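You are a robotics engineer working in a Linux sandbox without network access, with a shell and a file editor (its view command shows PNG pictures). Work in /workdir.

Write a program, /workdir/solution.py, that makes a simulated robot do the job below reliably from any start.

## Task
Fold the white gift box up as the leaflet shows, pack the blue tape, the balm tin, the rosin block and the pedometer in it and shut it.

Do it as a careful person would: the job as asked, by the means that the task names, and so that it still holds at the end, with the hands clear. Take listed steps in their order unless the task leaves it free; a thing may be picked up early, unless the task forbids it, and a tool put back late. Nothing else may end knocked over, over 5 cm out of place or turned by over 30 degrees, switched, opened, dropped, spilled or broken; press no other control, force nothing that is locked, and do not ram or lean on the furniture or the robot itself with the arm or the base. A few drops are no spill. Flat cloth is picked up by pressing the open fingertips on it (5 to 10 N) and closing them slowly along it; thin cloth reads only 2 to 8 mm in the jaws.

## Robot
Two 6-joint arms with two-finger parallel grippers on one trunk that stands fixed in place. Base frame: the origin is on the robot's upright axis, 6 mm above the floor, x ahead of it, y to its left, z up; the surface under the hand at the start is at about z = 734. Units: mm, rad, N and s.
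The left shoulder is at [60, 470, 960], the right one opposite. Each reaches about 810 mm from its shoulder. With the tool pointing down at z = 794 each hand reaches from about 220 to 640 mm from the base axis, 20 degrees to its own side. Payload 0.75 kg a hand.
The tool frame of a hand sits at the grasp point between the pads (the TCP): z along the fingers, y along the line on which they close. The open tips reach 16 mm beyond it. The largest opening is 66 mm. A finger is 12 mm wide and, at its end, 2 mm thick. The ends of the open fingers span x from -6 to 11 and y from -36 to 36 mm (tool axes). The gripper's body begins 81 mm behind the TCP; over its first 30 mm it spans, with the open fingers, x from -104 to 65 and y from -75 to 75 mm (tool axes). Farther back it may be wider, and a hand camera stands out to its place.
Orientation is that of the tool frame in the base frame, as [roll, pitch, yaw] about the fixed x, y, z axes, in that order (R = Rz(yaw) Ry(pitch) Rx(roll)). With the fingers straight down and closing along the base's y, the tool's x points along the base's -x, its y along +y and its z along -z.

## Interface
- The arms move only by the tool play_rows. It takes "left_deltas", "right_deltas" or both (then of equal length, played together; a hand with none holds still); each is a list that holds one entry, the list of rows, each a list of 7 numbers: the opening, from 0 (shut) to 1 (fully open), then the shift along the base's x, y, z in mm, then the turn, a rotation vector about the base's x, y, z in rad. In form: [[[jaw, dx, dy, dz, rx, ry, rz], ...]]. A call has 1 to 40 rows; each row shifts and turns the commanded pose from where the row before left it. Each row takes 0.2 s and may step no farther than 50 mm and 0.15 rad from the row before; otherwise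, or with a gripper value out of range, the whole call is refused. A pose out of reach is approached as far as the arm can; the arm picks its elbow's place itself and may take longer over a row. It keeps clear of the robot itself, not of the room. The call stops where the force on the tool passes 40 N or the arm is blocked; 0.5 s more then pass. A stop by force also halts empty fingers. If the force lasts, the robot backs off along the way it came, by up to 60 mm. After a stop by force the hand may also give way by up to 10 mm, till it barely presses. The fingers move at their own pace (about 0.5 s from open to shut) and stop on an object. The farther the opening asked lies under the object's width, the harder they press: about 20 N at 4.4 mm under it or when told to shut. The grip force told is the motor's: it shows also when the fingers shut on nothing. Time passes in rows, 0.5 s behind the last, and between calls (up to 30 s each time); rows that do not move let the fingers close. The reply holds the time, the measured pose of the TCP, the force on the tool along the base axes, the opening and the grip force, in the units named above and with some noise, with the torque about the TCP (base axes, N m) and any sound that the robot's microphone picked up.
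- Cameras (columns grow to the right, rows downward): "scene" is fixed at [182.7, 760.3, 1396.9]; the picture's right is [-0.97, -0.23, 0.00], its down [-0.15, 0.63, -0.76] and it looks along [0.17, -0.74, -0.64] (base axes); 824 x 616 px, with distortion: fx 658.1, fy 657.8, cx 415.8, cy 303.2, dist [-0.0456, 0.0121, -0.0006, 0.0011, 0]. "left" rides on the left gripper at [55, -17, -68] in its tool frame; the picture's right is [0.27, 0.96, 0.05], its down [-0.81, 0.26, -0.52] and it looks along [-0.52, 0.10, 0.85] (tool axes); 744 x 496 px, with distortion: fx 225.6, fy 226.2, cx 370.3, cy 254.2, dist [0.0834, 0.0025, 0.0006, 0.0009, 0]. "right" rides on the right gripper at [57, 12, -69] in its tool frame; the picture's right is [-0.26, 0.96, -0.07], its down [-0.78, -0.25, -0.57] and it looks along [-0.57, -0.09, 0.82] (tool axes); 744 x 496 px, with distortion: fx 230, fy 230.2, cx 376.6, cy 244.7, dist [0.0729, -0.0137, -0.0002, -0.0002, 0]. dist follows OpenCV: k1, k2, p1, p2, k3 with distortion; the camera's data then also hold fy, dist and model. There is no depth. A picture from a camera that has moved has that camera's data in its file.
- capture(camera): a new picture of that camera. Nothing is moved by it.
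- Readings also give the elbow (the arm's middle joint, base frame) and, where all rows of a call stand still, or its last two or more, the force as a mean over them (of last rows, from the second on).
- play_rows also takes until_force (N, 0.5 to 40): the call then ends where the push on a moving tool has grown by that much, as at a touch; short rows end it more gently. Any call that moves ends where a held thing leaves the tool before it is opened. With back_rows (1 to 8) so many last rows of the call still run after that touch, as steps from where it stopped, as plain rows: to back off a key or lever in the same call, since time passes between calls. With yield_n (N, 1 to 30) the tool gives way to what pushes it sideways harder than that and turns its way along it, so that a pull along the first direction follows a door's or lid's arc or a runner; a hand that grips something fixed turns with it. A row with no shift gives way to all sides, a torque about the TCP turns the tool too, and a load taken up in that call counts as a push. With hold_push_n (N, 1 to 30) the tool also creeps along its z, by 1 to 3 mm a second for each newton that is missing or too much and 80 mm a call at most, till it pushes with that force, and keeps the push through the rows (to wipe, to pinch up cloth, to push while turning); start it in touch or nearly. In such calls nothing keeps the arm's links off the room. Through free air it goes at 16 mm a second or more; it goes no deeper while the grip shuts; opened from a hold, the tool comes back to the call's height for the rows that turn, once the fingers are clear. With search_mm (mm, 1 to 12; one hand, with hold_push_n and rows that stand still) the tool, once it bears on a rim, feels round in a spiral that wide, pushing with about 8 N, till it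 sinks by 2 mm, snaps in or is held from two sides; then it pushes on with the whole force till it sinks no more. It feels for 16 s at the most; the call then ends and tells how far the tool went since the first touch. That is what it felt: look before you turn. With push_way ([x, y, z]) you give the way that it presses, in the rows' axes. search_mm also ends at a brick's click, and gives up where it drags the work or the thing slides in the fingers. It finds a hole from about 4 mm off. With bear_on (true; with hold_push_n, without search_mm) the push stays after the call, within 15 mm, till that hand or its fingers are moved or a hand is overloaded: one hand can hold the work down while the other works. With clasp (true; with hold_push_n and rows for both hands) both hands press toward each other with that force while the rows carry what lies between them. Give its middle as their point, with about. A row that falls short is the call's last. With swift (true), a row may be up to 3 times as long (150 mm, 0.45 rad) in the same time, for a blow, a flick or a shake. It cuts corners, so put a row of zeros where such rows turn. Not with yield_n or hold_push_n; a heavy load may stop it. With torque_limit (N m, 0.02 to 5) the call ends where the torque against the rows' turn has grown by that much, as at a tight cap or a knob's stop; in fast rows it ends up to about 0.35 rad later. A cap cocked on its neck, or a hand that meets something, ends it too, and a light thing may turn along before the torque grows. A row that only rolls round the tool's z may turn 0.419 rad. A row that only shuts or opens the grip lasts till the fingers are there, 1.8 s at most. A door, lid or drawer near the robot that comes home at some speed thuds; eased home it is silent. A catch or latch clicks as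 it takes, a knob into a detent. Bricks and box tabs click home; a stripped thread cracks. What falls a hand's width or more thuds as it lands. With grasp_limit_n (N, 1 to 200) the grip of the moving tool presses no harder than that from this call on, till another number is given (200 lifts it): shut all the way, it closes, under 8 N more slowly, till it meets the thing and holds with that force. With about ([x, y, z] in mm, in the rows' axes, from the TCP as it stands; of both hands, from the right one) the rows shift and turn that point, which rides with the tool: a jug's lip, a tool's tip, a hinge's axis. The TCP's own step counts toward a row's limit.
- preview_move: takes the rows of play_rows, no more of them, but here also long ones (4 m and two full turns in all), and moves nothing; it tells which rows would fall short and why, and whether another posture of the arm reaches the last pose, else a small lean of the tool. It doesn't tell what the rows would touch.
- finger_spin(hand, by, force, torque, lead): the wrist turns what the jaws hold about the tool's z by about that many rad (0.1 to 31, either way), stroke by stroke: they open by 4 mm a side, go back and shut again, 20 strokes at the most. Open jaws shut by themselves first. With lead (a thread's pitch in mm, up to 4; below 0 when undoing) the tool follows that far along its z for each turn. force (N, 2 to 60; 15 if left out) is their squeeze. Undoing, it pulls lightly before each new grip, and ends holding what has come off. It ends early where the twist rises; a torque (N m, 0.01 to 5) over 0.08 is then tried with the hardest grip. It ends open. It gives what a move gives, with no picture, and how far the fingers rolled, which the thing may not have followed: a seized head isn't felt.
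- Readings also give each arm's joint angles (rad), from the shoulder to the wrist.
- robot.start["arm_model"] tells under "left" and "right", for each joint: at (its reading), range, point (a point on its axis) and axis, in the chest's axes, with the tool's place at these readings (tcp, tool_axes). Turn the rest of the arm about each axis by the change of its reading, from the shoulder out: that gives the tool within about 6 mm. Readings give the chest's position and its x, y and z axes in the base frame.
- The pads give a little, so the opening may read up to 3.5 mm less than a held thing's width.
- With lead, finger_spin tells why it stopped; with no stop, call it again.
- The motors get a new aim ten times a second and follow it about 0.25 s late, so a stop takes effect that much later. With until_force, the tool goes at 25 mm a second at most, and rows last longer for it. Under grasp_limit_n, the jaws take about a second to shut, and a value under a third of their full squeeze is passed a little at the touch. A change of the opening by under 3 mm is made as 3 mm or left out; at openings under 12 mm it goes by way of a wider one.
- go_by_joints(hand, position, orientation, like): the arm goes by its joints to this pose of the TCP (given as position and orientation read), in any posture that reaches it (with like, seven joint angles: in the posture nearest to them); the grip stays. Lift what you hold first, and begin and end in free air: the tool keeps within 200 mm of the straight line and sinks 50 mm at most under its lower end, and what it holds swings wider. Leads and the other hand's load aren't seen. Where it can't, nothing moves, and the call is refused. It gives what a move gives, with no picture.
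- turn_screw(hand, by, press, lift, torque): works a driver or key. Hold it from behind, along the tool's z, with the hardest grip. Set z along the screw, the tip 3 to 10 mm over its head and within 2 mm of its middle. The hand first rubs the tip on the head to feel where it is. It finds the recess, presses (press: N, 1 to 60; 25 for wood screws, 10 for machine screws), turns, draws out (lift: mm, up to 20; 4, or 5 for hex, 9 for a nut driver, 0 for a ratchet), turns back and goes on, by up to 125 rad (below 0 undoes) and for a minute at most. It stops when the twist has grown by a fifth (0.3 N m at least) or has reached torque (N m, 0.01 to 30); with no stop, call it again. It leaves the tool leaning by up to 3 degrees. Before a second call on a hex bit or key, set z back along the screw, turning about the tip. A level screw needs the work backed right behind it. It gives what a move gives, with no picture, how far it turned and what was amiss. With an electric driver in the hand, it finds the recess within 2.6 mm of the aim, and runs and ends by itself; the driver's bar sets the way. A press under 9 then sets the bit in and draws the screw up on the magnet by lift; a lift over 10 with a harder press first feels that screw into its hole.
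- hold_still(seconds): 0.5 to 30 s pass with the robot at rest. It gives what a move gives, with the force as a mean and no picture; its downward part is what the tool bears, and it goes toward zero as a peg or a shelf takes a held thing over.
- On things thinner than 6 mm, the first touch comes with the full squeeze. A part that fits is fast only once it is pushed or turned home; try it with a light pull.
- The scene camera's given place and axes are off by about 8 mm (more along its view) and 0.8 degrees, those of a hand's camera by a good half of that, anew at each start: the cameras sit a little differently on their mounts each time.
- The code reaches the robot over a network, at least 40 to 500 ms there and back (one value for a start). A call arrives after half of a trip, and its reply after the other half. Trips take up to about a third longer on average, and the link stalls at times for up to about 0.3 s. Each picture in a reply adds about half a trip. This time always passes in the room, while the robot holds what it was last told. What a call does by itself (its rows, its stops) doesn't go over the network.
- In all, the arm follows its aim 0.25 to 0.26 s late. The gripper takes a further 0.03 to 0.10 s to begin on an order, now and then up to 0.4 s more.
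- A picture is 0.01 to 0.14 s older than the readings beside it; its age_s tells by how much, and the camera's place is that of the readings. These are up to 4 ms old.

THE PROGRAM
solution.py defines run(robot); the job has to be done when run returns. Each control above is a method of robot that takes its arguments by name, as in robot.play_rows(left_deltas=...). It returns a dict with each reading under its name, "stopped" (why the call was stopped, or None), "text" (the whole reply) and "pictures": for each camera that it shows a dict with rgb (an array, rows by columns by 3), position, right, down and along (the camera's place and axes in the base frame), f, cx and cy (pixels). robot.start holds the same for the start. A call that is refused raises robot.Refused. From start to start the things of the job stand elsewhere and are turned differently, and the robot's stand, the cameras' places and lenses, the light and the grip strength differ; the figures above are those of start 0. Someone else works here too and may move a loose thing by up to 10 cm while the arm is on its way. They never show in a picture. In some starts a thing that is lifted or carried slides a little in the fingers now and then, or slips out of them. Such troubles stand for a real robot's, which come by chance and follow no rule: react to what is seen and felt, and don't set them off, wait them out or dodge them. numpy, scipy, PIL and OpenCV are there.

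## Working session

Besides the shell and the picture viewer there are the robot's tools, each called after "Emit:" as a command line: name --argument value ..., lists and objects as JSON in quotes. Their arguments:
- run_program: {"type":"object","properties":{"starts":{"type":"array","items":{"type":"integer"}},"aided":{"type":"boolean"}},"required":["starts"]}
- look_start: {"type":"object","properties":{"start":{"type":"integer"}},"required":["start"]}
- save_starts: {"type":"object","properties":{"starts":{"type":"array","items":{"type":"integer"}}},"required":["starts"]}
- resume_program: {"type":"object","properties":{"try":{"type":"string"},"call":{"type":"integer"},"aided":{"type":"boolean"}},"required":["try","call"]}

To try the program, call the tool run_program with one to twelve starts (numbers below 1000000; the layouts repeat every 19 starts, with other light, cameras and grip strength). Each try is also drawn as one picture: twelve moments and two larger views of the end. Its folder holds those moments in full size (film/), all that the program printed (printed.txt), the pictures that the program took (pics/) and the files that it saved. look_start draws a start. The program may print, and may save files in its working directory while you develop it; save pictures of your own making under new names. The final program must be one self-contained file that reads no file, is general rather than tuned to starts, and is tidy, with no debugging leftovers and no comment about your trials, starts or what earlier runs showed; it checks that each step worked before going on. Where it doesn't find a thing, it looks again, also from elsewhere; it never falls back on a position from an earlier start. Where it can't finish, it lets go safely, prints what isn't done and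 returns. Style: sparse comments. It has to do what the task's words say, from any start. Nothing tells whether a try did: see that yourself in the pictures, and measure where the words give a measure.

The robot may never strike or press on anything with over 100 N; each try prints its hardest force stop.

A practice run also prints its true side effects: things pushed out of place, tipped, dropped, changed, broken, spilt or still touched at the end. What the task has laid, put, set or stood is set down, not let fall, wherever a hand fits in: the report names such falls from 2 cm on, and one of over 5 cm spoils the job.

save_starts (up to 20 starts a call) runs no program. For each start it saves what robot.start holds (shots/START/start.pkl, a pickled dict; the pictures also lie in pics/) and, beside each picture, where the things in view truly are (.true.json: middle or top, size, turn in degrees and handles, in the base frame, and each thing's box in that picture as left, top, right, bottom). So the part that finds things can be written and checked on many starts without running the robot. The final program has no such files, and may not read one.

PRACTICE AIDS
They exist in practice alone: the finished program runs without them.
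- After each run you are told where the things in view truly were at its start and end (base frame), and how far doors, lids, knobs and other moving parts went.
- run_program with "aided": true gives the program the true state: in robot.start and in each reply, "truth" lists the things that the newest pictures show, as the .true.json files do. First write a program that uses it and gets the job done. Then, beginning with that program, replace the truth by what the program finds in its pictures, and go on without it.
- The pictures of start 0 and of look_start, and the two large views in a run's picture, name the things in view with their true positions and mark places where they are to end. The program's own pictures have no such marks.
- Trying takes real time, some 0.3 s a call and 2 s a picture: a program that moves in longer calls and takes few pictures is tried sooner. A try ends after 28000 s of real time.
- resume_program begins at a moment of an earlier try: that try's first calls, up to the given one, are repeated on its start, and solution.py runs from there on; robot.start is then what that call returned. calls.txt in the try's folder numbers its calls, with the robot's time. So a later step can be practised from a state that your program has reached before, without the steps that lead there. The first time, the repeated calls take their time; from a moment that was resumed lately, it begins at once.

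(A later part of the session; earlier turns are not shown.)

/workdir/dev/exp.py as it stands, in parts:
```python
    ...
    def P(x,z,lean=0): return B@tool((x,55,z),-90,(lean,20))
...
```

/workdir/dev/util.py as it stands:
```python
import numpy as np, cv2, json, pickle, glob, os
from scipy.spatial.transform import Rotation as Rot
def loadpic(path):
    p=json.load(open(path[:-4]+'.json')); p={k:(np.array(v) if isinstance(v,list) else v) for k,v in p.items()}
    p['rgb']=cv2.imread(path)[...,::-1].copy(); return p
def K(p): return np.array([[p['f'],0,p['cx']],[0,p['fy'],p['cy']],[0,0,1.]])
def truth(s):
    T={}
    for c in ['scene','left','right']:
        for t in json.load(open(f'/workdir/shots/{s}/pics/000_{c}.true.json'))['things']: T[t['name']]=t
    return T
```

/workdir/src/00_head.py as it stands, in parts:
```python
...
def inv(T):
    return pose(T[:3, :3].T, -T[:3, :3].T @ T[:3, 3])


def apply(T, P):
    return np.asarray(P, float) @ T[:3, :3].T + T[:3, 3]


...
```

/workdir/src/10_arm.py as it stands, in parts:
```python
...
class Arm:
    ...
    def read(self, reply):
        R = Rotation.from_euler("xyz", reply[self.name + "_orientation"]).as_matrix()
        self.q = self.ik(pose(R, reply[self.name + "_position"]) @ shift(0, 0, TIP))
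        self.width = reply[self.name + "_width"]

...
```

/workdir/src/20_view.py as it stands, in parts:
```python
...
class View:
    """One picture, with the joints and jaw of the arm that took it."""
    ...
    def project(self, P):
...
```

Emit:
run_program --starts '[0]' --aided true

```text
start 0: the program ran to its end; ended at 227 s after 95 calls; force stops 0; side effects: none; picture: runs/010_start0/film.png
truly, at the start (base frame, mm): white gift box middle [390.0, 57.0, 735.0], turned -14.0 degrees; blue tape middle [272.0, -260.0, 748.0], turned 16.0 degrees; white gift box inside top [391.0, 58.0, 737.0], turned -14.0 degrees; balm tin middle [288.0, -204.0, 748.0], turned -5.0 degrees; rosin block middle [359.0, -218.0, 748.0], turned 115.0 degrees; pedometer middle [374.0, -292.0, 747.0], turned 23.0 degrees; white gift box left front ear middle [261.0, -28.0, 735.0], turned to -0.0 degrees (shut 90.0, open 0.0); white gift box front wall middle [364.0, -51.0, 735.0], turned to -0.0 degrees (shut 90.0, open 0.0); white gift box left side middle [288.0, 81.0, 735.0], turned to 0.0 degrees (shut 90.0, open 0.0); white gift box wall top middle [358.0, -78.0, 735.0], turned to -0.0 degrees (shut 90.0, open 0.0); white gift box inner wall middle [352.0, -104.0, 735.0], turned to 0.0 degrees (shut 90.0, open 0.0); gift goods tray middle [313.0, -247.0, 739.0], turned -92.0 degrees; white gift box right front ear middle [467.0, -77.0, 735.0], turned to -0.0 degrees (shut 90.0, open 0.0); white gift box left back ear middle [314.0, 188.0, 735.0], turned to 0.0 degrees (shut 90.0, open 0.0); white gift box right side middle [493.0, 32.0, 735.0], turned to 0.0 degrees (shut 90.0, open 0.0); white gift box back wall middle [416.0, 164.0, 735.0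], turned to -0.0 degrees (shut 90.0, open 0.0)
truly, at the end (base frame, mm): white gift box middle [385.0, 52.0, 735.0], turned -12.0 degrees; blue tape middle [272.0, -260.0, 748.0], turned 16.0 degrees; white gift box inside top [386.0, 54.0, 737.0], turned -12.0 degrees; balm tin middle [288.0, -204.0, 748.0], turned -5.0 degrees; rosin block middle [359.0, -218.0, 748.0], turned 115.0 degrees; pedometer middle [374.0, -292.0, 747.0], turned 23.0 degrees; white gift box front wall middle [362.0, -56.0, 735.0], turned to 0.0 degrees (shut 90.0, open 0.0); white gift box wall top middle [356.0, -83.0, 735.0], turned to -0.0 degrees (shut 90.0, open 0.0); white gift box left front ear middle [259.0, -36.0, 735.0], turned to 0.0 degrees (shut 90.0, open 0.0); white gift box left side middle [282.0, 74.0, 735.0], turned to 0.0 degrees (shut 90.0, open 0.0); white gift box inner wall middle [351.0, -110.0, 735.0], turned to -0.0 degrees (shut 90.0, open 0.0); white gift box right front ear middle [465.0, -80.0, 735.0], turned to 0.0 degrees (shut 90.0, open 0.0); white gift box right side middle [489.0, 30.0, 735.0], turned to 0.9 degrees (shut 90.0, open 0.0); white gift box back wall middle [409.0, 160.0, 735.0], turned to 0.0 degrees (shut 90.0, open 0.0); white gift box left back ear middle [306.0, 182.0, 735.0], turned to 0.0 degrees (shut 90.0, open 0.0); white gift box right back ear middle [512.0, 137.0, 735.0], turned to 0.0 degrees (shut 90.0, open 0.0)
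truly, parts that move: white gift box left front ear turns from 90 (shut) to 0 (open) degrees: -0 at the start, -0 to -0 on the way, 0 at the end; white gift box front wall turns from 90 (shut) to 0 (open) degrees: -0 at the start, -0 to -0 on the way, 0 at the end; white gift box left side turns from 90 (shut) to 0 (open) degrees: 0 at the start, 0 to 0 on the way, 0 at the end; white gift box wall top turns from 90 (shut) to 0 (open) degrees: -0 at the start, -0 to -0 on the way, -0 at the end; white gift box inner wall turns from 90 (shut) to 0 (open) degrees: 0 at the start, 0 to 0 on the way, -0 at the end; white gift box right front ear turns from 90 (shut) to 0 (open) degrees: -0 at the start, -0 to -0 on the way, 0 at the end; white gift box left back ear turns from 90 (shut) to 0 (open) degrees: 0 at the start, 0 to 0 on the way, 0 at the end; white gift box right side turns from 90 (shut) to 0 (open) degrees: 0 at the start, 0 to 3 on the way, 0.9 at the end
True [0. 0.] True [2.3 7.3] True [1.7 5.7] True [1.5 3.6] True [0.6 5.7] True [1.2 4.8] True [1.3 4.7] True [1.3 5.1] True [1.4 2.6] 
 [ 3.  20.3  7.6  2.4  5.   4.   0.  -3.2 -1.9 -6.4 -2.7  0.   0.9 -0.6  0.3 -2.2  0.5 -1.2]
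[-5.1  2.5  2.8  2.9 -3.1  5.5] [ 0.  -0.  -0.   5.  -0.3 -6.3] 733.9571867985874 [array([387.6,  54.5,  -0.2])] 0.5057146132598918
True [0. 0.] True [1.8 6.4] True [2.  8.1] True [1.3 2.3] True [1.4 4.1] True [1.6 3.6] True [1.5 6.8] True [0.6 8.1] True [2.3 9.4] 
 [ 3.1 20.2  5.8  2.1  3.8  3.4  0.  -3.4 -1.6 -6.2 -3.   0.  -1.8 -1.2  2.2  2.5 -2.3 -2.3]
[-10.1   1.9   3.1   4.5  53.1 -19.6] [-0.   0.  -0.   4.3  6.5 -5.2] 733.5983717269912 [array([385.3,  52.5,  -0.2])] 0.5041324589333549
#62 hold:  box[393, 56, 735, -13, 0] r[-21.3 -48.3   4.7]e[ 5.9 13.1 17.6]w50F[ 5  7 12]
#69 down:  box[392, 56, 735, -13, 0] l[138.7  54.1   0.8]e[ 0.7 -0.9  2.8]w0F[-11   8   6] r[-21.6 -48.8   4.7]e[ 5.6 12.6 17.5]w50F[ 5  7 12]
#71 in:  box[392, 56, 735, -13, 0] l[132.   56.2   1. ]e[3.  1.2 3. ]w0F[ 29 -17  -6] r[-22.  -49.    4.6]e[ 5.2 12.3 17.5]w50F[ 4  6 14]
#73 in:  box[391, 56, 735, -13, 0] l[129.9  57.3   1.3]e[3.9 2.3 3.3]w0F[ 28 -16  -6] r[-22.8 -49.2   4.9]e[ 4.4 12.2 17.8]w50F[ 5  7 15]
#75 10: Rs=3 box[389, 57, 735, -12, 0] l[127.1  59.4   4.1]e[ 2.3  4.4 -1.6]w0F[ 27 -15 -10] r[-23.6 -49.2   4.6]e[ 3.6 12.2 17.5]w50F[ 5  8 15]
#77 20: Rs=1 box[389, 57, 735, -12, 0] l[120.9  56.9   9.1]e[-2.   1.9 -4. ]w0F[ 24 -17  -9] r[-23.7 -49.2   4.6]e[ 3.5 12.1 17.5]w50F[ 7  9 15]
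#79 40: Rs=1 box[389, 57, 735, -12, 0] l[113.4  56.9  23.3]e[-1.8  1.9 -3. ]w0F[ 23 -13  -7] r[-23.7 -49.2   4.6]e[ 3.5 12.1 17.5]w50F[ 6  9 15]
#81 60: Rs=1 box[389, 57, 735, -12, 0] l[101.2  56.3  33.1]e[-2.3  1.3 -3. ]w0F[ 23 -14  -5] r[-23.7 -49.2   4.6]e[ 3.5 12.1 17.5]w50F[ 6  9 14]
#83 90: Rs=1 box[389, 57, 735, -12, 0] l[79.5 56.9 39.7]e[-2.   1.9 -2.3]w0F[ 20 -13  -6] r[-23.7 -49.2   4.6]e[ 3.5 12.1 17.5]w50F[ 6  9 14]
#85 off: Rs=1 box[389, 57, 735, -12, 0] l[138.8  56.3  45.3]e[-1.2  1.3  0.3]w0F[-26  17   2] r[-23.7 -49.2   4.6]e[ 3.4 12.2 17.5]w50F[ 7  9 15]
```

```bash
cd /workdir; ls runs/010_start0/pics/*.png | tail -15 | xargs -n1 basename | tr '\n' ' '; cat > tmp/p.py <<'E'
import sys,pickle,glob; sys.path.insert(0,'dev')
from util import loadpic
for f in ['00_head','10_arm','20_view']: exec(open(f'src/{f}.py').read())
C,o=pickle.load(open('runs/010_start0/hand.pkl','rb')); fs=sorted(glob.glob('runs/010_start0/pics/*scene.png'))[-4:]; out=[]
for f,T,ax in zip(fs[:3],o,(0,1,1)):
    v=View(loadpic(f)); u,z=np.meshgrid(np.arange(-120,110,.5),np.arange(-240,20,.5)); P=np.zeros(u.shape+(3,)); P[...,ax]=u; P[...,2]=z
    uv=v.project(apply(inv(C)@T,P)).astype(np.float32); im=cv2.remap(cv2.imread(f),uv[...,0],uv[...,1],cv2.INTER_CUBIC); im=(255*(im/255.)**.55).astype(np.uint8)
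    im[::40,::4]=(0,0,255); im[::4,::40]=(0,0,255); im[480]=(255,0,0); im[::2,240]=(255,0,0); out.append(im)
fs=sorted(glob.glob('runs/010_start0/pics/*left.png'))[-8:]
b=np.hstack([cv2.imread(f)[100:400,140:600] for f in (fs[0],fs[2],fs[3])])
cv2.imwrite('tmp/m.png',np.vstack([np.hstack(out),b]))
E
python3 tmp/p.py
```

```text
064_right.png 082_scene.png 090_left.png 092_left.png 095_left.png 097_left.png 099_left.png 101_left.png 104_left.png 106_left.png 108_scene.png 113_scene.png 115_scene.png 117_scene.png 119_scene.png 
```

View /workdir/tmp/m.png

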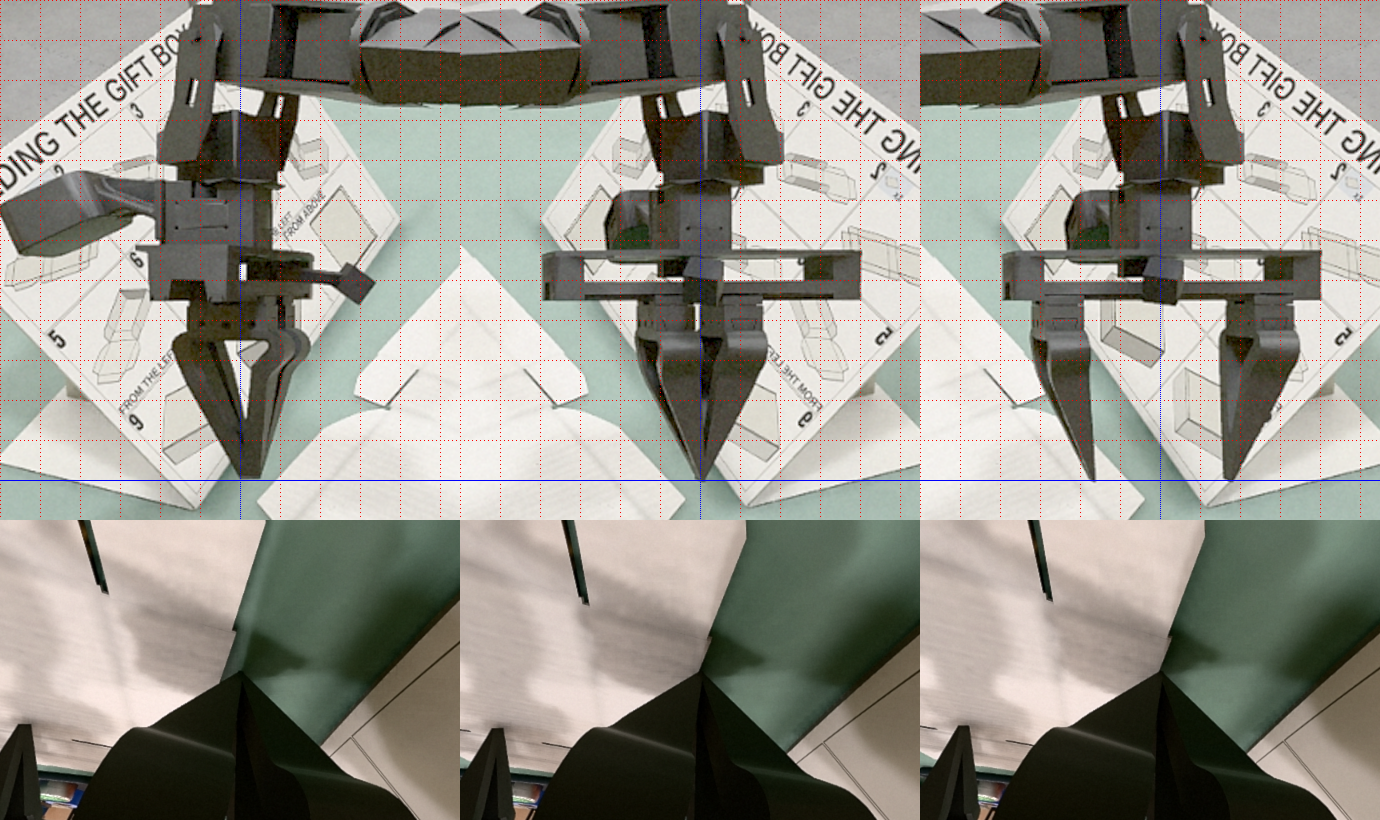

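```bash
cd /workdir && ls src dev runs && wc -l src/* dev/*
```

```text
dev:
build.py
ed.py
exp.py
flat.py
harness.py
kin0.py
kin1.py
mock.py
probe.py
util.py

runs:
002_start9
003_start9
004_start0
004_start16
004_start2
005_start0
005_start16
006_start0
007_start0
008_start0
009_start0
010_start0

src:
00_head.py
10_arm.py
20_view.py
30_box.py
40_survey.py
50_job.py
   91 src/00_head.py
  200 src/10_arm.py
   98 src/20_view.py
   55 src/30_box.py
   56 src/40_survey.py
   92 src/50_job.py
   12 dev/build.py
   21 dev/ed.py
   21 dev/exp.py
   39 dev/flat.py
   52 dev/harness.py
   27 dev/kin0.py
   28 dev/kin1.py
   18 dev/mock.py
   32 dev/probe.py
   11 dev/util.py
  853 total
```

```bash
cd /workdir && cat src/00_head.py src/10_arm.py
```

```text
"""Fold a flat mailer box, pack four goods in it and shut it, with two soft arms."""
import cv2
import numpy as np
from scipy.ndimage import map_coordinates
from scipy.spatial.transform import Rotation

X, Y, Z = np.eye(3)
HANDS = ("left", "right")
rad, deg = np.radians, np.degrees


class Failed(Exception):
    """A step could not be done."""


# ---------------------------------------------------------------- geometry

def vec(*v):
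    return np.array(v, float)


def norm(v):
    return np.linalg.norm(v, axis=-1)


def unit(v):
    v = np.asarray(v, float)
    return v / np.maximum(norm(v), 1e-9)[..., None]


def rot(w):
    return cv2.Rodrigues(np.asarray(w, float))[0]


def rotvec(R):
    return Rotation.from_matrix(R).as_rotvec()


def pose(R=np.eye(3), p=(0, 0, 0)):
    T = np.eye(4)
    T[:3, :3], T[:3, 3] = R, p
    return T


def shift(*p):
    return pose(p=p)


def twist(x):
    return pose(rot(x[:3]), x[3:6])


def untwist(T):
    return np.r_[rotvec(T[:3, :3]), T[:3, 3]]


def inv(T):
    return pose(T[:3, :3].T, -T[:3, :3].T @ T[:3, 3])


def apply(T, P):
    return np.asarray(P, float) @ T[:3, :3].T + T[:3, 3]


def turn(point, axis, degrees):
    R = rot(np.asarray(axis, float) * rad(degrees))
    return pose(R, point - R @ point)


def level(x, y, z, yaw):
    return pose(rot(Z * yaw), (x, y, z))


def heading(T):
    return np.arctan2(T[1, 0], T[0, 0])


def blend(A, B, t):
    R = rot(rotvec(B[:3, :3] @ A[:3, :3].T) * t) @ A[:3, :3]
    return pose(R, A[:3, 3] + (B[:3, 3] - A[:3, 3]) * t)


def gap(A, B):
    return norm(B[:3, 3] - A[:3, 3]), norm(rotvec(B[:3, :3] @ A[:3, :3].T))


def tool(p, spin=0, lean=(0, 0)):
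    """Fingertips at p, pointing down. The jaws close along y turned by spin degrees;
    the hand's body leans toward +x and +y by the two lean angles."""
    return pose(rot(rad([-lean[1], lean[0], 0])) @ rot(Z * rad(spin)) @ rot(Y * np.pi), p)


# ---------------------------------------------------------------- arms

UPPER, FORE, HAND, BEND = 305.85, 300.0, 215.74, 0.19595
TIP = 16.0
OPEN = 66.0
DEAD_BAND = vec(3, 19, 7, 2.5, 6, 4) * 1e-3
STIFFNESS = vec(300, 265, 227, 78, 37, 30)
SAG = vec(0, -3.4, -2.6, -3, -3, 0) * 1e-3


class Arm:
    """Kinematics, calibration and friction model of one arm. Poses are those of the fingertips."""

    def __init__(self, name, start):
        model = start["arm_model"][name]
        self.name = name
        self.side = 1 if name == "left" else -1
        self.shoulder = np.add(model["point"][1], start["chest position"])
        self.limits = np.array(model["range"])[[0, 1, 3, 4, 5, 6]] + [0.07, -0.07]
        self.limits[2, 0], self.limits[4, 0] = 0.42, 0.16
        self.offset = np.zeros(6)
        self.read(start)
        self.bracket = inv(self.fk(self.q)) @ camera_pose(start["pictures"][name])
        self.mount = np.zeros(6)
        self.jaw = self.width
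        # How each joint lags its aim: by a dead band, by sag under weight, and by a drifting rest.
        self.servo = np.r_[DEAD_BAND, SAG, np.zeros(6)]
        self.servo_cov = np.diag(np.r_[0.2 * DEAD_BAND, SAG * [0, 0.15, 0.4, 1, 1, 0], np.zeros(6)] ** 2)
        self.lose_aim()

    def read(self, reply):
        R = Rotation.from_euler("xyz", reply[self.name + "_orientation"]).as_matrix()
        self.q = self.ik(pose(R, reply[self.name + "_position"]) @ shift(0, 0, TIP))
        self.width = reply[self.name + "_width"]

    def lose_aim(self):
        self.goal, self.way, self.synced = self.q, np.zeros(6), False
        self.aim = self.fk(self.q + self.lag_terms(self.q) @ self.servo)

    def chain(self, q):
        A = rot(Z * q[0])
        elbow = self.shoulder + A @ rot(Y * (q[1] + BEND))[:, 2] * UPPER
        B = A @ rot(Y * (q[1] + q[2]))
        wrist = elbow + B[:, 2] * FORE
        C = B @ rot(Z * q[3])
        R = C @ rot(Y * q[4]) @ rot(Z * q[5])
        axes = np.array([Z, A[:, 1], A[:, 1], B[:, 2], C[:, 1], R[:, 2]])
        points = np.array([self.shoulder, self.shoulder, elbow, wrist, wrist, wrist])
        return pose(R, wrist + R[:, 2] * HAND), axes, points

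    def fk(self, q):
        return self.chain(q)[0]

    def ik(self, T):
        w = T[:3, 3] - T[:3, 2] * HAND - self.shoulder
        d = min(norm(w), UPPER + FORE - 1e-3)
        waist, slope = np.arctan2(w[1], w[0]), np.arccos(w[2] / norm(w))
        upper = slope - np.arccos((UPPER ** 2 + d * d - FORE ** 2) / (2 * UPPER * d)) - BEND
        fore = slope + np.arccos((FORE ** 2 + d * d - UPPER ** 2) / (2 * FORE * d))
        M = (rot(Z * waist) @ rot(Y * fore)).T @ T[:3, :3]
        return vec(waist, upper, fore - upper, np.arctan2(M[1, 2], M[0, 2]),
                   np.arccos(np.clip(M[2, 2], -1, 1)), np.arctan2(M[2, 1], -M[2, 0]))

    def joints(self, T):
        return self.ik(T) - self.offset

    def margin(self, q):
        return min((q - self.limits[:, 0]).min(), (self.limits[:, 1] - q).min())

    @property
    def at(self):
        return self.fk(self.q + self.offset)

    @property
    def target(self):
        return self.fk(self.goal + self.offset)

    def lag_terms(self, q):
        T, axes, points = self.chain(q)
        weights = ((2, 7.8, (points[1] + 2 * points[2]) / 3), (3, 7.4, 0.4 * points[2] + 0.6 * points[3]),
                   (6, 7.0, apply(T, (-20, 0, -121))))
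        load = sum((np.arange(6) < joints) * (axes * np.cross(middle - points, -Z * weight)).sum(1) / 1000
                   for joints, weight, middle in weights)
        return np.hstack([np.diag(self.way), np.diag(load), np.eye(6)])

    def strain(self, q, force):
        """How far the joints' goals lie beyond q when the fingertips exert this force."""
        T, axes, points = self.chain(q)
        return np.cross(axes, T[:3, 3] - points) @ force / 1000 / STIFFNESS

    def learn_lag(self, moved):
        self.servo_cov[12:, 12:] += np.eye(6) * (0.0004 + 0.001 * min(moved, 0.5)) ** 2
        sliding = abs(self.way) > 0.99
        H = self.lag_terms(self.q)[sliding]
        miss = (self.ik(self.aim) - self.q)[sliding] - H @ self.servo
        S = H @ self.servo_cov @ H.T + np.eye(len(H)) * 0.0025 ** 2
        gain = self.servo_cov @ H.T @ np.linalg.inv(S)
        self.servo += gain @ miss
        self.servo_cov -= gain @ H @ self.servo_cov

    def aims(self, q):
        """Aims that bring the joints to q; where a joint reverses, its dead band is taken up first."""
        before = self.way
        self.way = np.clip(before + (q - self.goal) / 0.0004, -1, 1)
        reverses = (abs(self.way - before) * DEAD_BAND).max() > 0.009
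        steps = [self.goal, q] if reverses and abs(q - self.goal).max() < 0.05 else [q]
        self.goal = q
        return [self.fk(s + self.lag_terms(s) @ self.servo) for s in steps]

    def row(self, T, jaw):
        A, B = self.aim @ shift(0, 0, -TIP), T @ shift(0, 0, -TIP)
        self.aim, self.jaw = T, jaw
        return np.r_[np.clip(jaw / OPEN, 0, 1), B[:3, 3] - A[:3, 3], rotvec(B[:3, :3] @ A[:3, :3].T)].tolist()

    def line(self, stops, step):
        """Joint and jaw samples along straight lines through (pose, jaw) stops."""
        T0, jaw0, samples = self.target, self.jaw, []
        for stop in stops:
            T, jaw = stop if isinstance(stop, tuple) else (stop, jaw0)
            mm, angle = gap(T0, T)
            n = int(max(mm / step, angle / min(0.1, step * 0.02), 0.01) + 0.999)
            samples += [(self.joints(blend(T0, T, i / n)), jaw0 + (jaw - jaw0) * i / n) for i in range(1, n + 1)]
            T0, jaw0 = T, jaw
        return samples

    def sweep(self, T, jaw):
        q = self.joints(T)
        n = int(max(abs(q - self.goal).max() / 0.11, gap(self.target, T)[0] / 28)) + 2
        return [(self.goal + (q - self.goal) * t, jaw) for t in np.r_[np.arange(1, n), n - 0.3, n] / n]


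class Rig:
    """Plays joint paths on the robot."""

    def __init__(self, robot):
        self.robot = robot
        self.left, self.right = self.arms = [Arm(name, robot.start) for name in HANDS]
        self.sounds = []

    def play(self, paths, free=True, **options):
        for arm, path in paths.items():
            if min(arm.margin(q) for q, _ in path) < min(0, arm.margin(arm.goal)) - 0.02:
                raise Failed(f"a pose is out of the {arm.name} arm's reach")
        began = {arm: arm.goal for arm in paths}
        rows = {arm: [] for arm in paths}
        for i in range(max(map(len, paths.values())) + 1):
            now = {arm: path[min(i, len(path) - 1)] for arm, path in paths.items()}
            aims = {arm: arm.aims(now[arm][0]) for arm in paths}
            for k in range(-max(map(len, aims.values())), 0):
                legs = {arm: (arm.aim, a[k] if len(a) >= -k else arm.aim) for arm, a in aims.items()}
                n = int(max((gap(*leg) / vec(42, 0.145)).max() for leg in legs.values())) + 1
                for arm, leg in legs.items():
                    rows[arm] += [arm.row(blend(*leg, j / n), now[arm][1]) for j in range(1, n + 1)]
        for i in range(0, max(map(len, rows.values())), 40):
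            reply = self.robot.play_rows(**{a.name + "_deltas": [r[i:i + 40]] for a, r in rows.items()}, **options)
            for arm in self.arms:
                arm.read(reply)
            self.sounds += [line for line in reply["text"].splitlines() if "click" in line or "thud" in line]
            if reply["stopped"] or "out of reach" in reply["text"]:
                for arm in paths:
                    arm.lose_aim()
                raise Failed(f"a move was cut short ({reply['stopped'] or 'out of reach'})")
        if free:
            for arm in paths:
                arm.learn_lag(abs(arm.goal - began[arm]).max())

    def move(self, arm, *stops, step=12, free=True, **options):
        self.play({arm: arm.line(stops, step)}, free, **options)

    def work(self, arm, *stops, step=3, **options):
        self.move(arm, *stops, step=step, free=False, **options)

    def swing(self, arm, T, jaw=None):
        self.play({arm: arm.sweep(T, arm.jaw if jaw is None else jaw)}, arm.synced)
        if not arm.synced:
            self.sync(arm)

    def settle(self, arm, within=1.5):
        goal = arm.goal
        for _ in range(3):
            if gap(arm.at, arm.target)[0] < within:
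                break
            arm.goal = np.where(abs(goal - arm.q) > 0.0015, arm.q, goal)
            self.play({arm: [(goal, arm.jaw)]})

    def grip(self, arm, jaw, **options):
        self.play({arm: [(arm.goal, jaw)] * 3}, False, **options)

    def press(self, arm, force):
        arm.goal = arm.q
        self.play({arm: [(arm.q + arm.strain(arm.q, force * t), arm.jaw) for t in (0.5, 1)]}, False)

    def sync(self, arm):
        """Rows are relative, so give the robot one absolute aim."""
        T = arm.aim @ shift(0, 0, -TIP)
        angles = Rotation.from_matrix(T[:3, :3]).as_euler("xyz")
        arm.read(self.robot.go_by_joints(hand=arm.name, position=T[:3, 3].tolist(), orientation=angles.tolist()))
        arm.goal, arm.way, arm.synced = arm.q, np.zeros(6), True
```

```bash
cd /workdir && cat src/20_view.py src/30_box.py src/40_survey.py src/50_job.py
```

```text
# ---------------------------------------------------------------- pictures

def camera_pose(picture):
    axes = np.column_stack([picture["right"], picture["down"], picture["along"]])
    return pose(Rotation.from_matrix(axes).as_matrix(), picture["position"])


class View:
    """One picture, with the joints and jaw of the arm that took it."""

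    def __init__(self, picture, arm=None):
        self.rgb = cv2.GaussianBlur(np.asarray(picture["rgb"], np.float32), (0, 0), 0.7)
        self.red = self.rgb[..., 0]
        self.focal = vec(picture["f"], picture.get("fy", picture["f"]))
        self.centre = vec(picture["cx"], picture["cy"])
        self.dist = np.asarray(picture.get("dist", np.zeros(5)), float)
        self.arm = arm
        if arm:
            self.q, self.width = arm.q, arm.width

    def project(self, P):
        k1, k2, p1, p2, k3 = self.dist
        flat = P[..., :2] / np.maximum(P[..., 2:], 1e-3)
        x, y = np.moveaxis(flat, -1, 0)
        r2 = x * x + y * y
        k = 1 + r2 * (k1 + r2 * (k2 + r2 * k3))
        bent = np.stack([x * k + 2 * p1 * x * y + p2 * (r2 + 2 * x * x),
                         y * k + p1 * (r2 + 2 * y * y) + 2 * p2 * x * y], -1)
        return np.where(r2[..., None] < 4, bent, np.clip(flat, -20, 20) * 2) * self.focal + self.centre

    def rays(self, uv):
        bent = (np.asarray(uv, float).reshape(-1, 1, 2) - self.centre) / self.focal
        flat = cv2.undistortPointsIter(bent, np.eye(3), self.dist, None, None, (cv2.TERM_CRITERIA_COUNT, 20, 0))
        return np.column_stack([flat[:, 0], np.ones(len(flat))])


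def sample(image, uv):
    return map_coordinates(image, [uv[..., 1], uv[..., 0]], order=1, cval=np.nan)


def edge_normals(view, P, along, outward):
    uv = view.project(P)
    n = unit(view.project(P + 0.1 * along) - uv)[:, ::-1] * [-1, 1]
    return uv, n * np.sign((n * (view.project(P + 0.1 * outward) - uv)).sum(1))[:, None]


def seek_edges(image, uv, n, reach, darkest=0):
    """The steepest fall in brightness along each normal: found, and where."""
    k = np.arange(-reach - 1, reach + 1.01, 0.5)
    v = sample(image, uv[:, None] + n[:, None] * k[:, None])
    fall = np.nan_to_num(v[:, :-4] - v[:, 4:])
    lit = (v > darkest).astype(np.uint8)
    fall *= cv2.erode(lit, np.ones((1, 15), np.uint8))[:, 2:-2]
    j = (fall * np.exp(-0.5 * (k[2:-2] / reach) ** 2)).argmax(1)
    found = (j > 0) & (j < fall.shape[1] - 1)
    a, b, c = (fall[np.arange(len(j)), np.clip(j + i, 0, fall.shape[1] - 1)] for i in (-1, 0, 1))
    at = k[j + 2] + np.clip(0.25 * (c - a) / np.maximum(2 * b - a - c, 1e-3), -0.75, 0.75)
    return found & (b > 16), uv + n * at[:, None]


def edge_points(segments, spacing):
    """Points, and directions there, spread along line segments."""
    points, along = [], []
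    for a, b in segments:
        n = int(norm(b - a) / spacing)
        for t in (np.arange(n) + 0.5) / max(n, 1):
            points.append(a + (b - a) * t)
            along.append(unit(b - a))
    return np.array(points), np.array(along)


def solve(miss, x, spread, soft, rounds=3):
    """Robust least squares with a prior of the given spread around zero. Gives x, misses and Jacobian."""
    for _ in range(rounds):
        r = miss(x)
        J = np.column_stack([miss(x + step) - r for step in np.diag(spread * 1e-3)]) * 1e3
        w = 1 / (soft ** 2 + r ** 2)
        x = x - spread * np.linalg.solve(J.T * w @ J + np.eye(len(x)), J.T @ (w * r) + x / spread)
    return x, miss(x), J / spread


def fit_edges(view, image, T, edges, reaches, spread, darkest=0):
    """Refine T, a rigid shape's pose in the camera. Also gives the fit's weights and the points that agree."""
    P, along, outward = edges
    x = np.zeros(6)
    for reach in reaches:
        M = twist(x) @ T
        uv, n = edge_normals(view, apply(M, P), along @ M[:3, :3].T, outward @ M[:3, :3].T)
        ok, seen = seek_edges(image, uv, n, reach, darkest)

        def miss(x):
            return ((view.project(apply(twist(x) @ T, P[ok])) - seen[ok]) * n[ok]).sum(1)

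        x, r, J = solve(miss, x, spread, max(reach / 5, 0.6))
    ok[ok] = close = abs(r) < 0.9
    return twist(x) @ T, J[close].T @ J[close], ok


# ---------------------------------------------------------------- the box

# Box frame: origin in the middle of the floor panel, y toward the lid. Outlines are given for x > 0.
CARD = 3.0
HALF_OUTLINE = [
    (0, -187.3), (27.2, -187.3), (29.2, -190.4), (60.4, -190.4), (62.4, -187.3), (75.9, -187.3), (78.8, -141.5),
    (78.8, -134.5), (84.6, -134.5), (84.6, -143.2), (117.8, -143.2), (127.8, -122.7), (127.8, -83), (129.6, -83),
    (129.6, 83), (127.8, 83), (127.8, 118.8), (117.6, 138.9), (84.7, 138.9), (84.7, 135), (77.7, 135),
    (77.7, 140.9), (86.3, 143.1), (97.6, 151.7), (108.2, 167.8), (117.1, 184.7), (117.1, 275.8), (78, 291.2),
    (77.8, 298), (72.3, 298), (60.6, 337.7), (0, 337.7)]
HALF_SLOT = [(26.6, -82), (26.6, -77.8), (63, -77.8), (63, -82), (26.6, -82)]


def blank_edges():
    lines = [np.insert(np.array(line, float), 2, CARD / 2, 1) for line in (HALF_OUTLINE, HALF_SLOT)]
    lines += [line[::-1] * [-1, 1, 1] for line in lines]
    P, along = edge_points([(a, b) for line in lines for a, b in zip(line, line[1:]) if norm(b - a) > 9], 2.5)
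    return P, along, np.cross(along, Z)


BLANK = blank_edges()


def search_blank(view, camera, z, yaws, near=None):
    """The place on the plane at height z where the picture's edges best match the flat blank."""
    cell, half = 4.0, 90
    xs, ys = np.meshgrid(np.arange(0, 900, cell), np.arange(-700, 900, cell), indexing="ij")
    top = sample(view.red, view.project(apply(inv(camera), np.stack([xs, ys, xs * 0 + z], -1))))
    top = np.log(np.where(top > 40, top, np.nan))
    slope = np.nan_to_num(np.stack(np.gradient(top), -1))
    slope = cv2.GaussianBlur((slope / np.hypot(norm(slope), 0.12)[..., None]).astype(np.float32), (0, 0), 2)
    slope = cv2.copyMakeBorder(slope, half, half, half, half, cv2.BORDER_CONSTANT)
    allowed = True if near is None else np.hypot(xs - near[0], ys - near[1]) < 70
    best = []
    for yaw in yaws:
        R = rot(Z * yaw)
        shape = np.zeros((2 * half + 1, 2 * half + 1, 2), np.float32)
        i, j = np.round(BLANK[0] @ R.T / cell).astype(int).T[:2] + half
        np.add.at(shape, (i, j), -(BLANK[2] @ R.T)[:, :2])
        score = cv2.matchTemplate(slope, shape, cv2.TM_CCORR) * allowed
        k = score.argmax()
        best.append((score.flat[k], xs.flat[k], ys.flat[k], z, yaw))
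    return level(*max(best)[1:])


def fit_blank(view, T, reaches=(20, 14, 9, 6, 4, 3, 2)):
    """The flat blank's pose in the camera and the weights of that fit, or None where it does not match."""
    T, weights, ok = fit_edges(view, view.red, T, BLANK, reaches, vec(0.05, 0.05, 0.05, 20, 20, 20), darkest=35)
    if ok.sum() < 200:
        return None
    uv = view.project(apply(T, BLANK[0]))
    lit = sample(cv2.erode(view.red, np.ones((7, 7))), uv) > 45
    return (T, weights) if (ok & lit).sum() > 0.6 * lit.sum() else None


# ---------------------------------------------------------------- calibration

class Survey:
    """Calibrates joints and cameras against pictures of the flat blank and touches on it."""

    ARM_SPREAD = np.r_[[0.03] * 3, [0.06] * 3, [0.007] * 3, 4, 4, 6]
    SCENE_SPREAD = np.r_[[0.015] * 3, 10, 10, 20]
    PLAY = np.diag(vec(0.002, 0.002, 0.002, 0.5, 0.5, 0.4) ** 2)

    def __init__(self, rig):
        self.arms = rig.arms
        self.scene_given = camera_pose(rig.robot.start["pictures"]["scene"])
        self.scene = self.scene_given
        self.places, self.sightings, self.touches = [], [], []
        self.z = 742.0

    @property
    def box(self):
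        x, y, yaw = self.places[-1]
        return level(x, y, self.z, yaw)

    def camera(self, arm, q=None):
        if arm is None:
            return self.scene
        return arm.fk((arm.q if q is None else q) + arm.offset) @ arm.bracket @ twist(arm.mount)

    def new_place(self, T):
        self.places.append(vec(T[0, 3], T[1, 3], heading(T)))

    def add(self, view, T, weights):
        cov = np.linalg.inv(weights / 4 + np.eye(6) * 1e-6) + self.PLAY
        q = view.q if view.arm else None
        self.sightings.append((view.arm, q, len(self.places) - 1, inv(T), np.linalg.cholesky(np.linalg.inv(cov)).T))
        self.adjust()

    def adjust(self):
        places, z = np.array(self.places), self.z

        def miss(x):
            for arm, part in zip(self.arms, x[:24].reshape(2, 12)):
                arm.offset, arm.mount = part[:6], part[6:]
            self.scene = self.scene_given @ twist(x[24:30])
            self.z = z + x[30]
            self.places = list(places + x[31:].reshape(-1, 3))
            boxes = [level(p[0], p[1], self.z, p[2]) for p in self.places]
            seen = [W @ untwist(inv(self.camera(arm, q)) @ boxes[i] @ T) for arm, q, i, T, W in self.sightings]
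            felt = [(arm.fk(q + arm.offset)[2, 3] - self.z - CARD / 2) / 0.3 for arm, q in self.touches]
            return np.concatenate(seen + [felt])

        x = np.concatenate([np.r_[a.offset, a.mount] for a in self.arms]
                           + [untwist(inv(self.scene_given) @ self.scene), np.zeros(1 + places.size)])
        spread = np.r_[self.ARM_SPREAD, self.ARM_SPREAD, self.SCENE_SPREAD, 20, [50, 50, 0.2] * len(places)]
        for soft in (12, 4, 1.5):
            x, self.misses, _ = solve(miss, x, spread * 1.5, soft, 2)


# ---------------------------------------------------------------- the job

class Job(Rig):
    STEPS = ("find_blank", "calibrate_both")

    def __init__(self, robot):
        super().__init__(robot)
        self.survey = Survey(self)
        self.box = None

    def look(self, arm=None):
        name = arm.name if arm else "scene"
        return View(self.robot.capture(camera=name)["pictures"][name], arm)

    def park(self, arm):
        self.swing(arm, tool((330, 330 * arm.side, 990), -30 * arm.side))

    def spot_blank(self, view):
        camera = self.survey.camera(view.arm)
        found = fit_blank(view, inv(camera) @ search_blank(view, camera, self.survey.z, rad(np.arange(-180, 180, 4))))
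        if found:
            self.survey.new_place(camera @ found[0])
            self.survey.add(view, *found)
            self.box = self.survey.box
        return bool(found)

    def sight_blank(self, arm):
        view, camera = self.look(arm), self.survey.camera(arm)
        found = fit_blank(view, inv(camera) @ self.box)
        if not found:
            yaws = heading(self.box) + rad(np.arange(-9, 10, 3))
            found = fit_blank(view, inv(camera) @ search_blank(view, camera, self.survey.z, yaws, self.box[:2, 3]))
        if found:
            self.survey.add(view, *found)
            self.box = self.survey.box
        return bool(found)

    def find_blank(self):
        if self.spot_blank(View(self.robot.start["pictures"]["scene"])):
            return
        raise Failed("the flat box was not found")

    def viewpoints(self, arm, count):
        """Varied postures from which the hand's camera sees much of the blank."""
        rng, options = np.random.default_rng(1), []
        for _ in range(3000):
            p = apply(self.box, rng.uniform((-90, -260, 55), (50, 200, 170)))
            T = tool(p, rng.uniform(-180, 180), rng.uniform(-32, 32, 2))
            q, body = arm.joints(T), apply(T, (-20, 0, -110))
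            rays = unit(apply(inv(T @ arm.bracket) @ self.box, BLANK[0][::8]))
            seen = (abs(rays[:, 0]) < 1.3 * rays[:, 2]) & (abs(rays[:, 1] / rays[:, 2] + 0.45) < 0.5)
            if (arm.margin(q) > 0.12 and abs(q[3]) < 1.3 and seen.mean() > 0.45
                    and body[0] > 280 and apply(inv(self.box), body)[0] < 90):
                options.append(q)
        options = np.array(options)
        chosen = [options[norm(options - np.median(options, 0)).argmin()]]
        while len(chosen) < count:
            apart = norm((options[:, None] - chosen) * [3, 3, 2, 2, 1.5, 0.8]).min(1)
            chosen.append(options[apart.argmax()])
        return [arm.fk(q + arm.offset) for q in chosen[:1] + sorted(chosen[1:], key=lambda q: q[5])]

    def touch(self, arm, T):
        """Lower the shut fingertips from above T until they rest on something."""
        self.move(arm, (shift(0, 0, 25) @ T, 0), shift(0, 0, 16) @ T)
        self.settle(arm)
        for height in np.arange(12, -25, -4):
            before = arm.at[2, 3]
            self.work(arm, shift(0, 0, height) @ T, step=2)
            if before - arm.at[2, 3] < 1.5 and arm.at[2, 3] - arm.target[2, 3] > 3:
                return
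        raise Failed("the fingertips did not meet the card")

    def calibrate(self, arm):
        for T in self.viewpoints(arm, 9):
            self.swing(arm, T, OPEN)
            print(self.sight_blank(arm), gap(arm.at, arm.target)*vec(1,1000), end=' ')
        print('\n',arm.servo*1000)
        T = self.box @ tool((-20, -40 + 40 * arm.side, CARD / 2), -40 * arm.side)
        self.swing(arm, shift(0, 0, 70) @ T, 0)
        self.touch(arm, T)
        self.survey.touches.append((arm, arm.q))
        self.survey.adjust()
        self.box = self.survey.box
        print(arm.offset*1000, arm.mount, self.survey.z, self.survey.places, np.sqrt(np.mean(self.survey.misses**2)))
        self.move(arm, shift(0, 0, 100) @ arm.target)
        self.park(arm)

    def calibrate_both(self):
        self.calibrate(self.left)
        self.calibrate(self.right)
```

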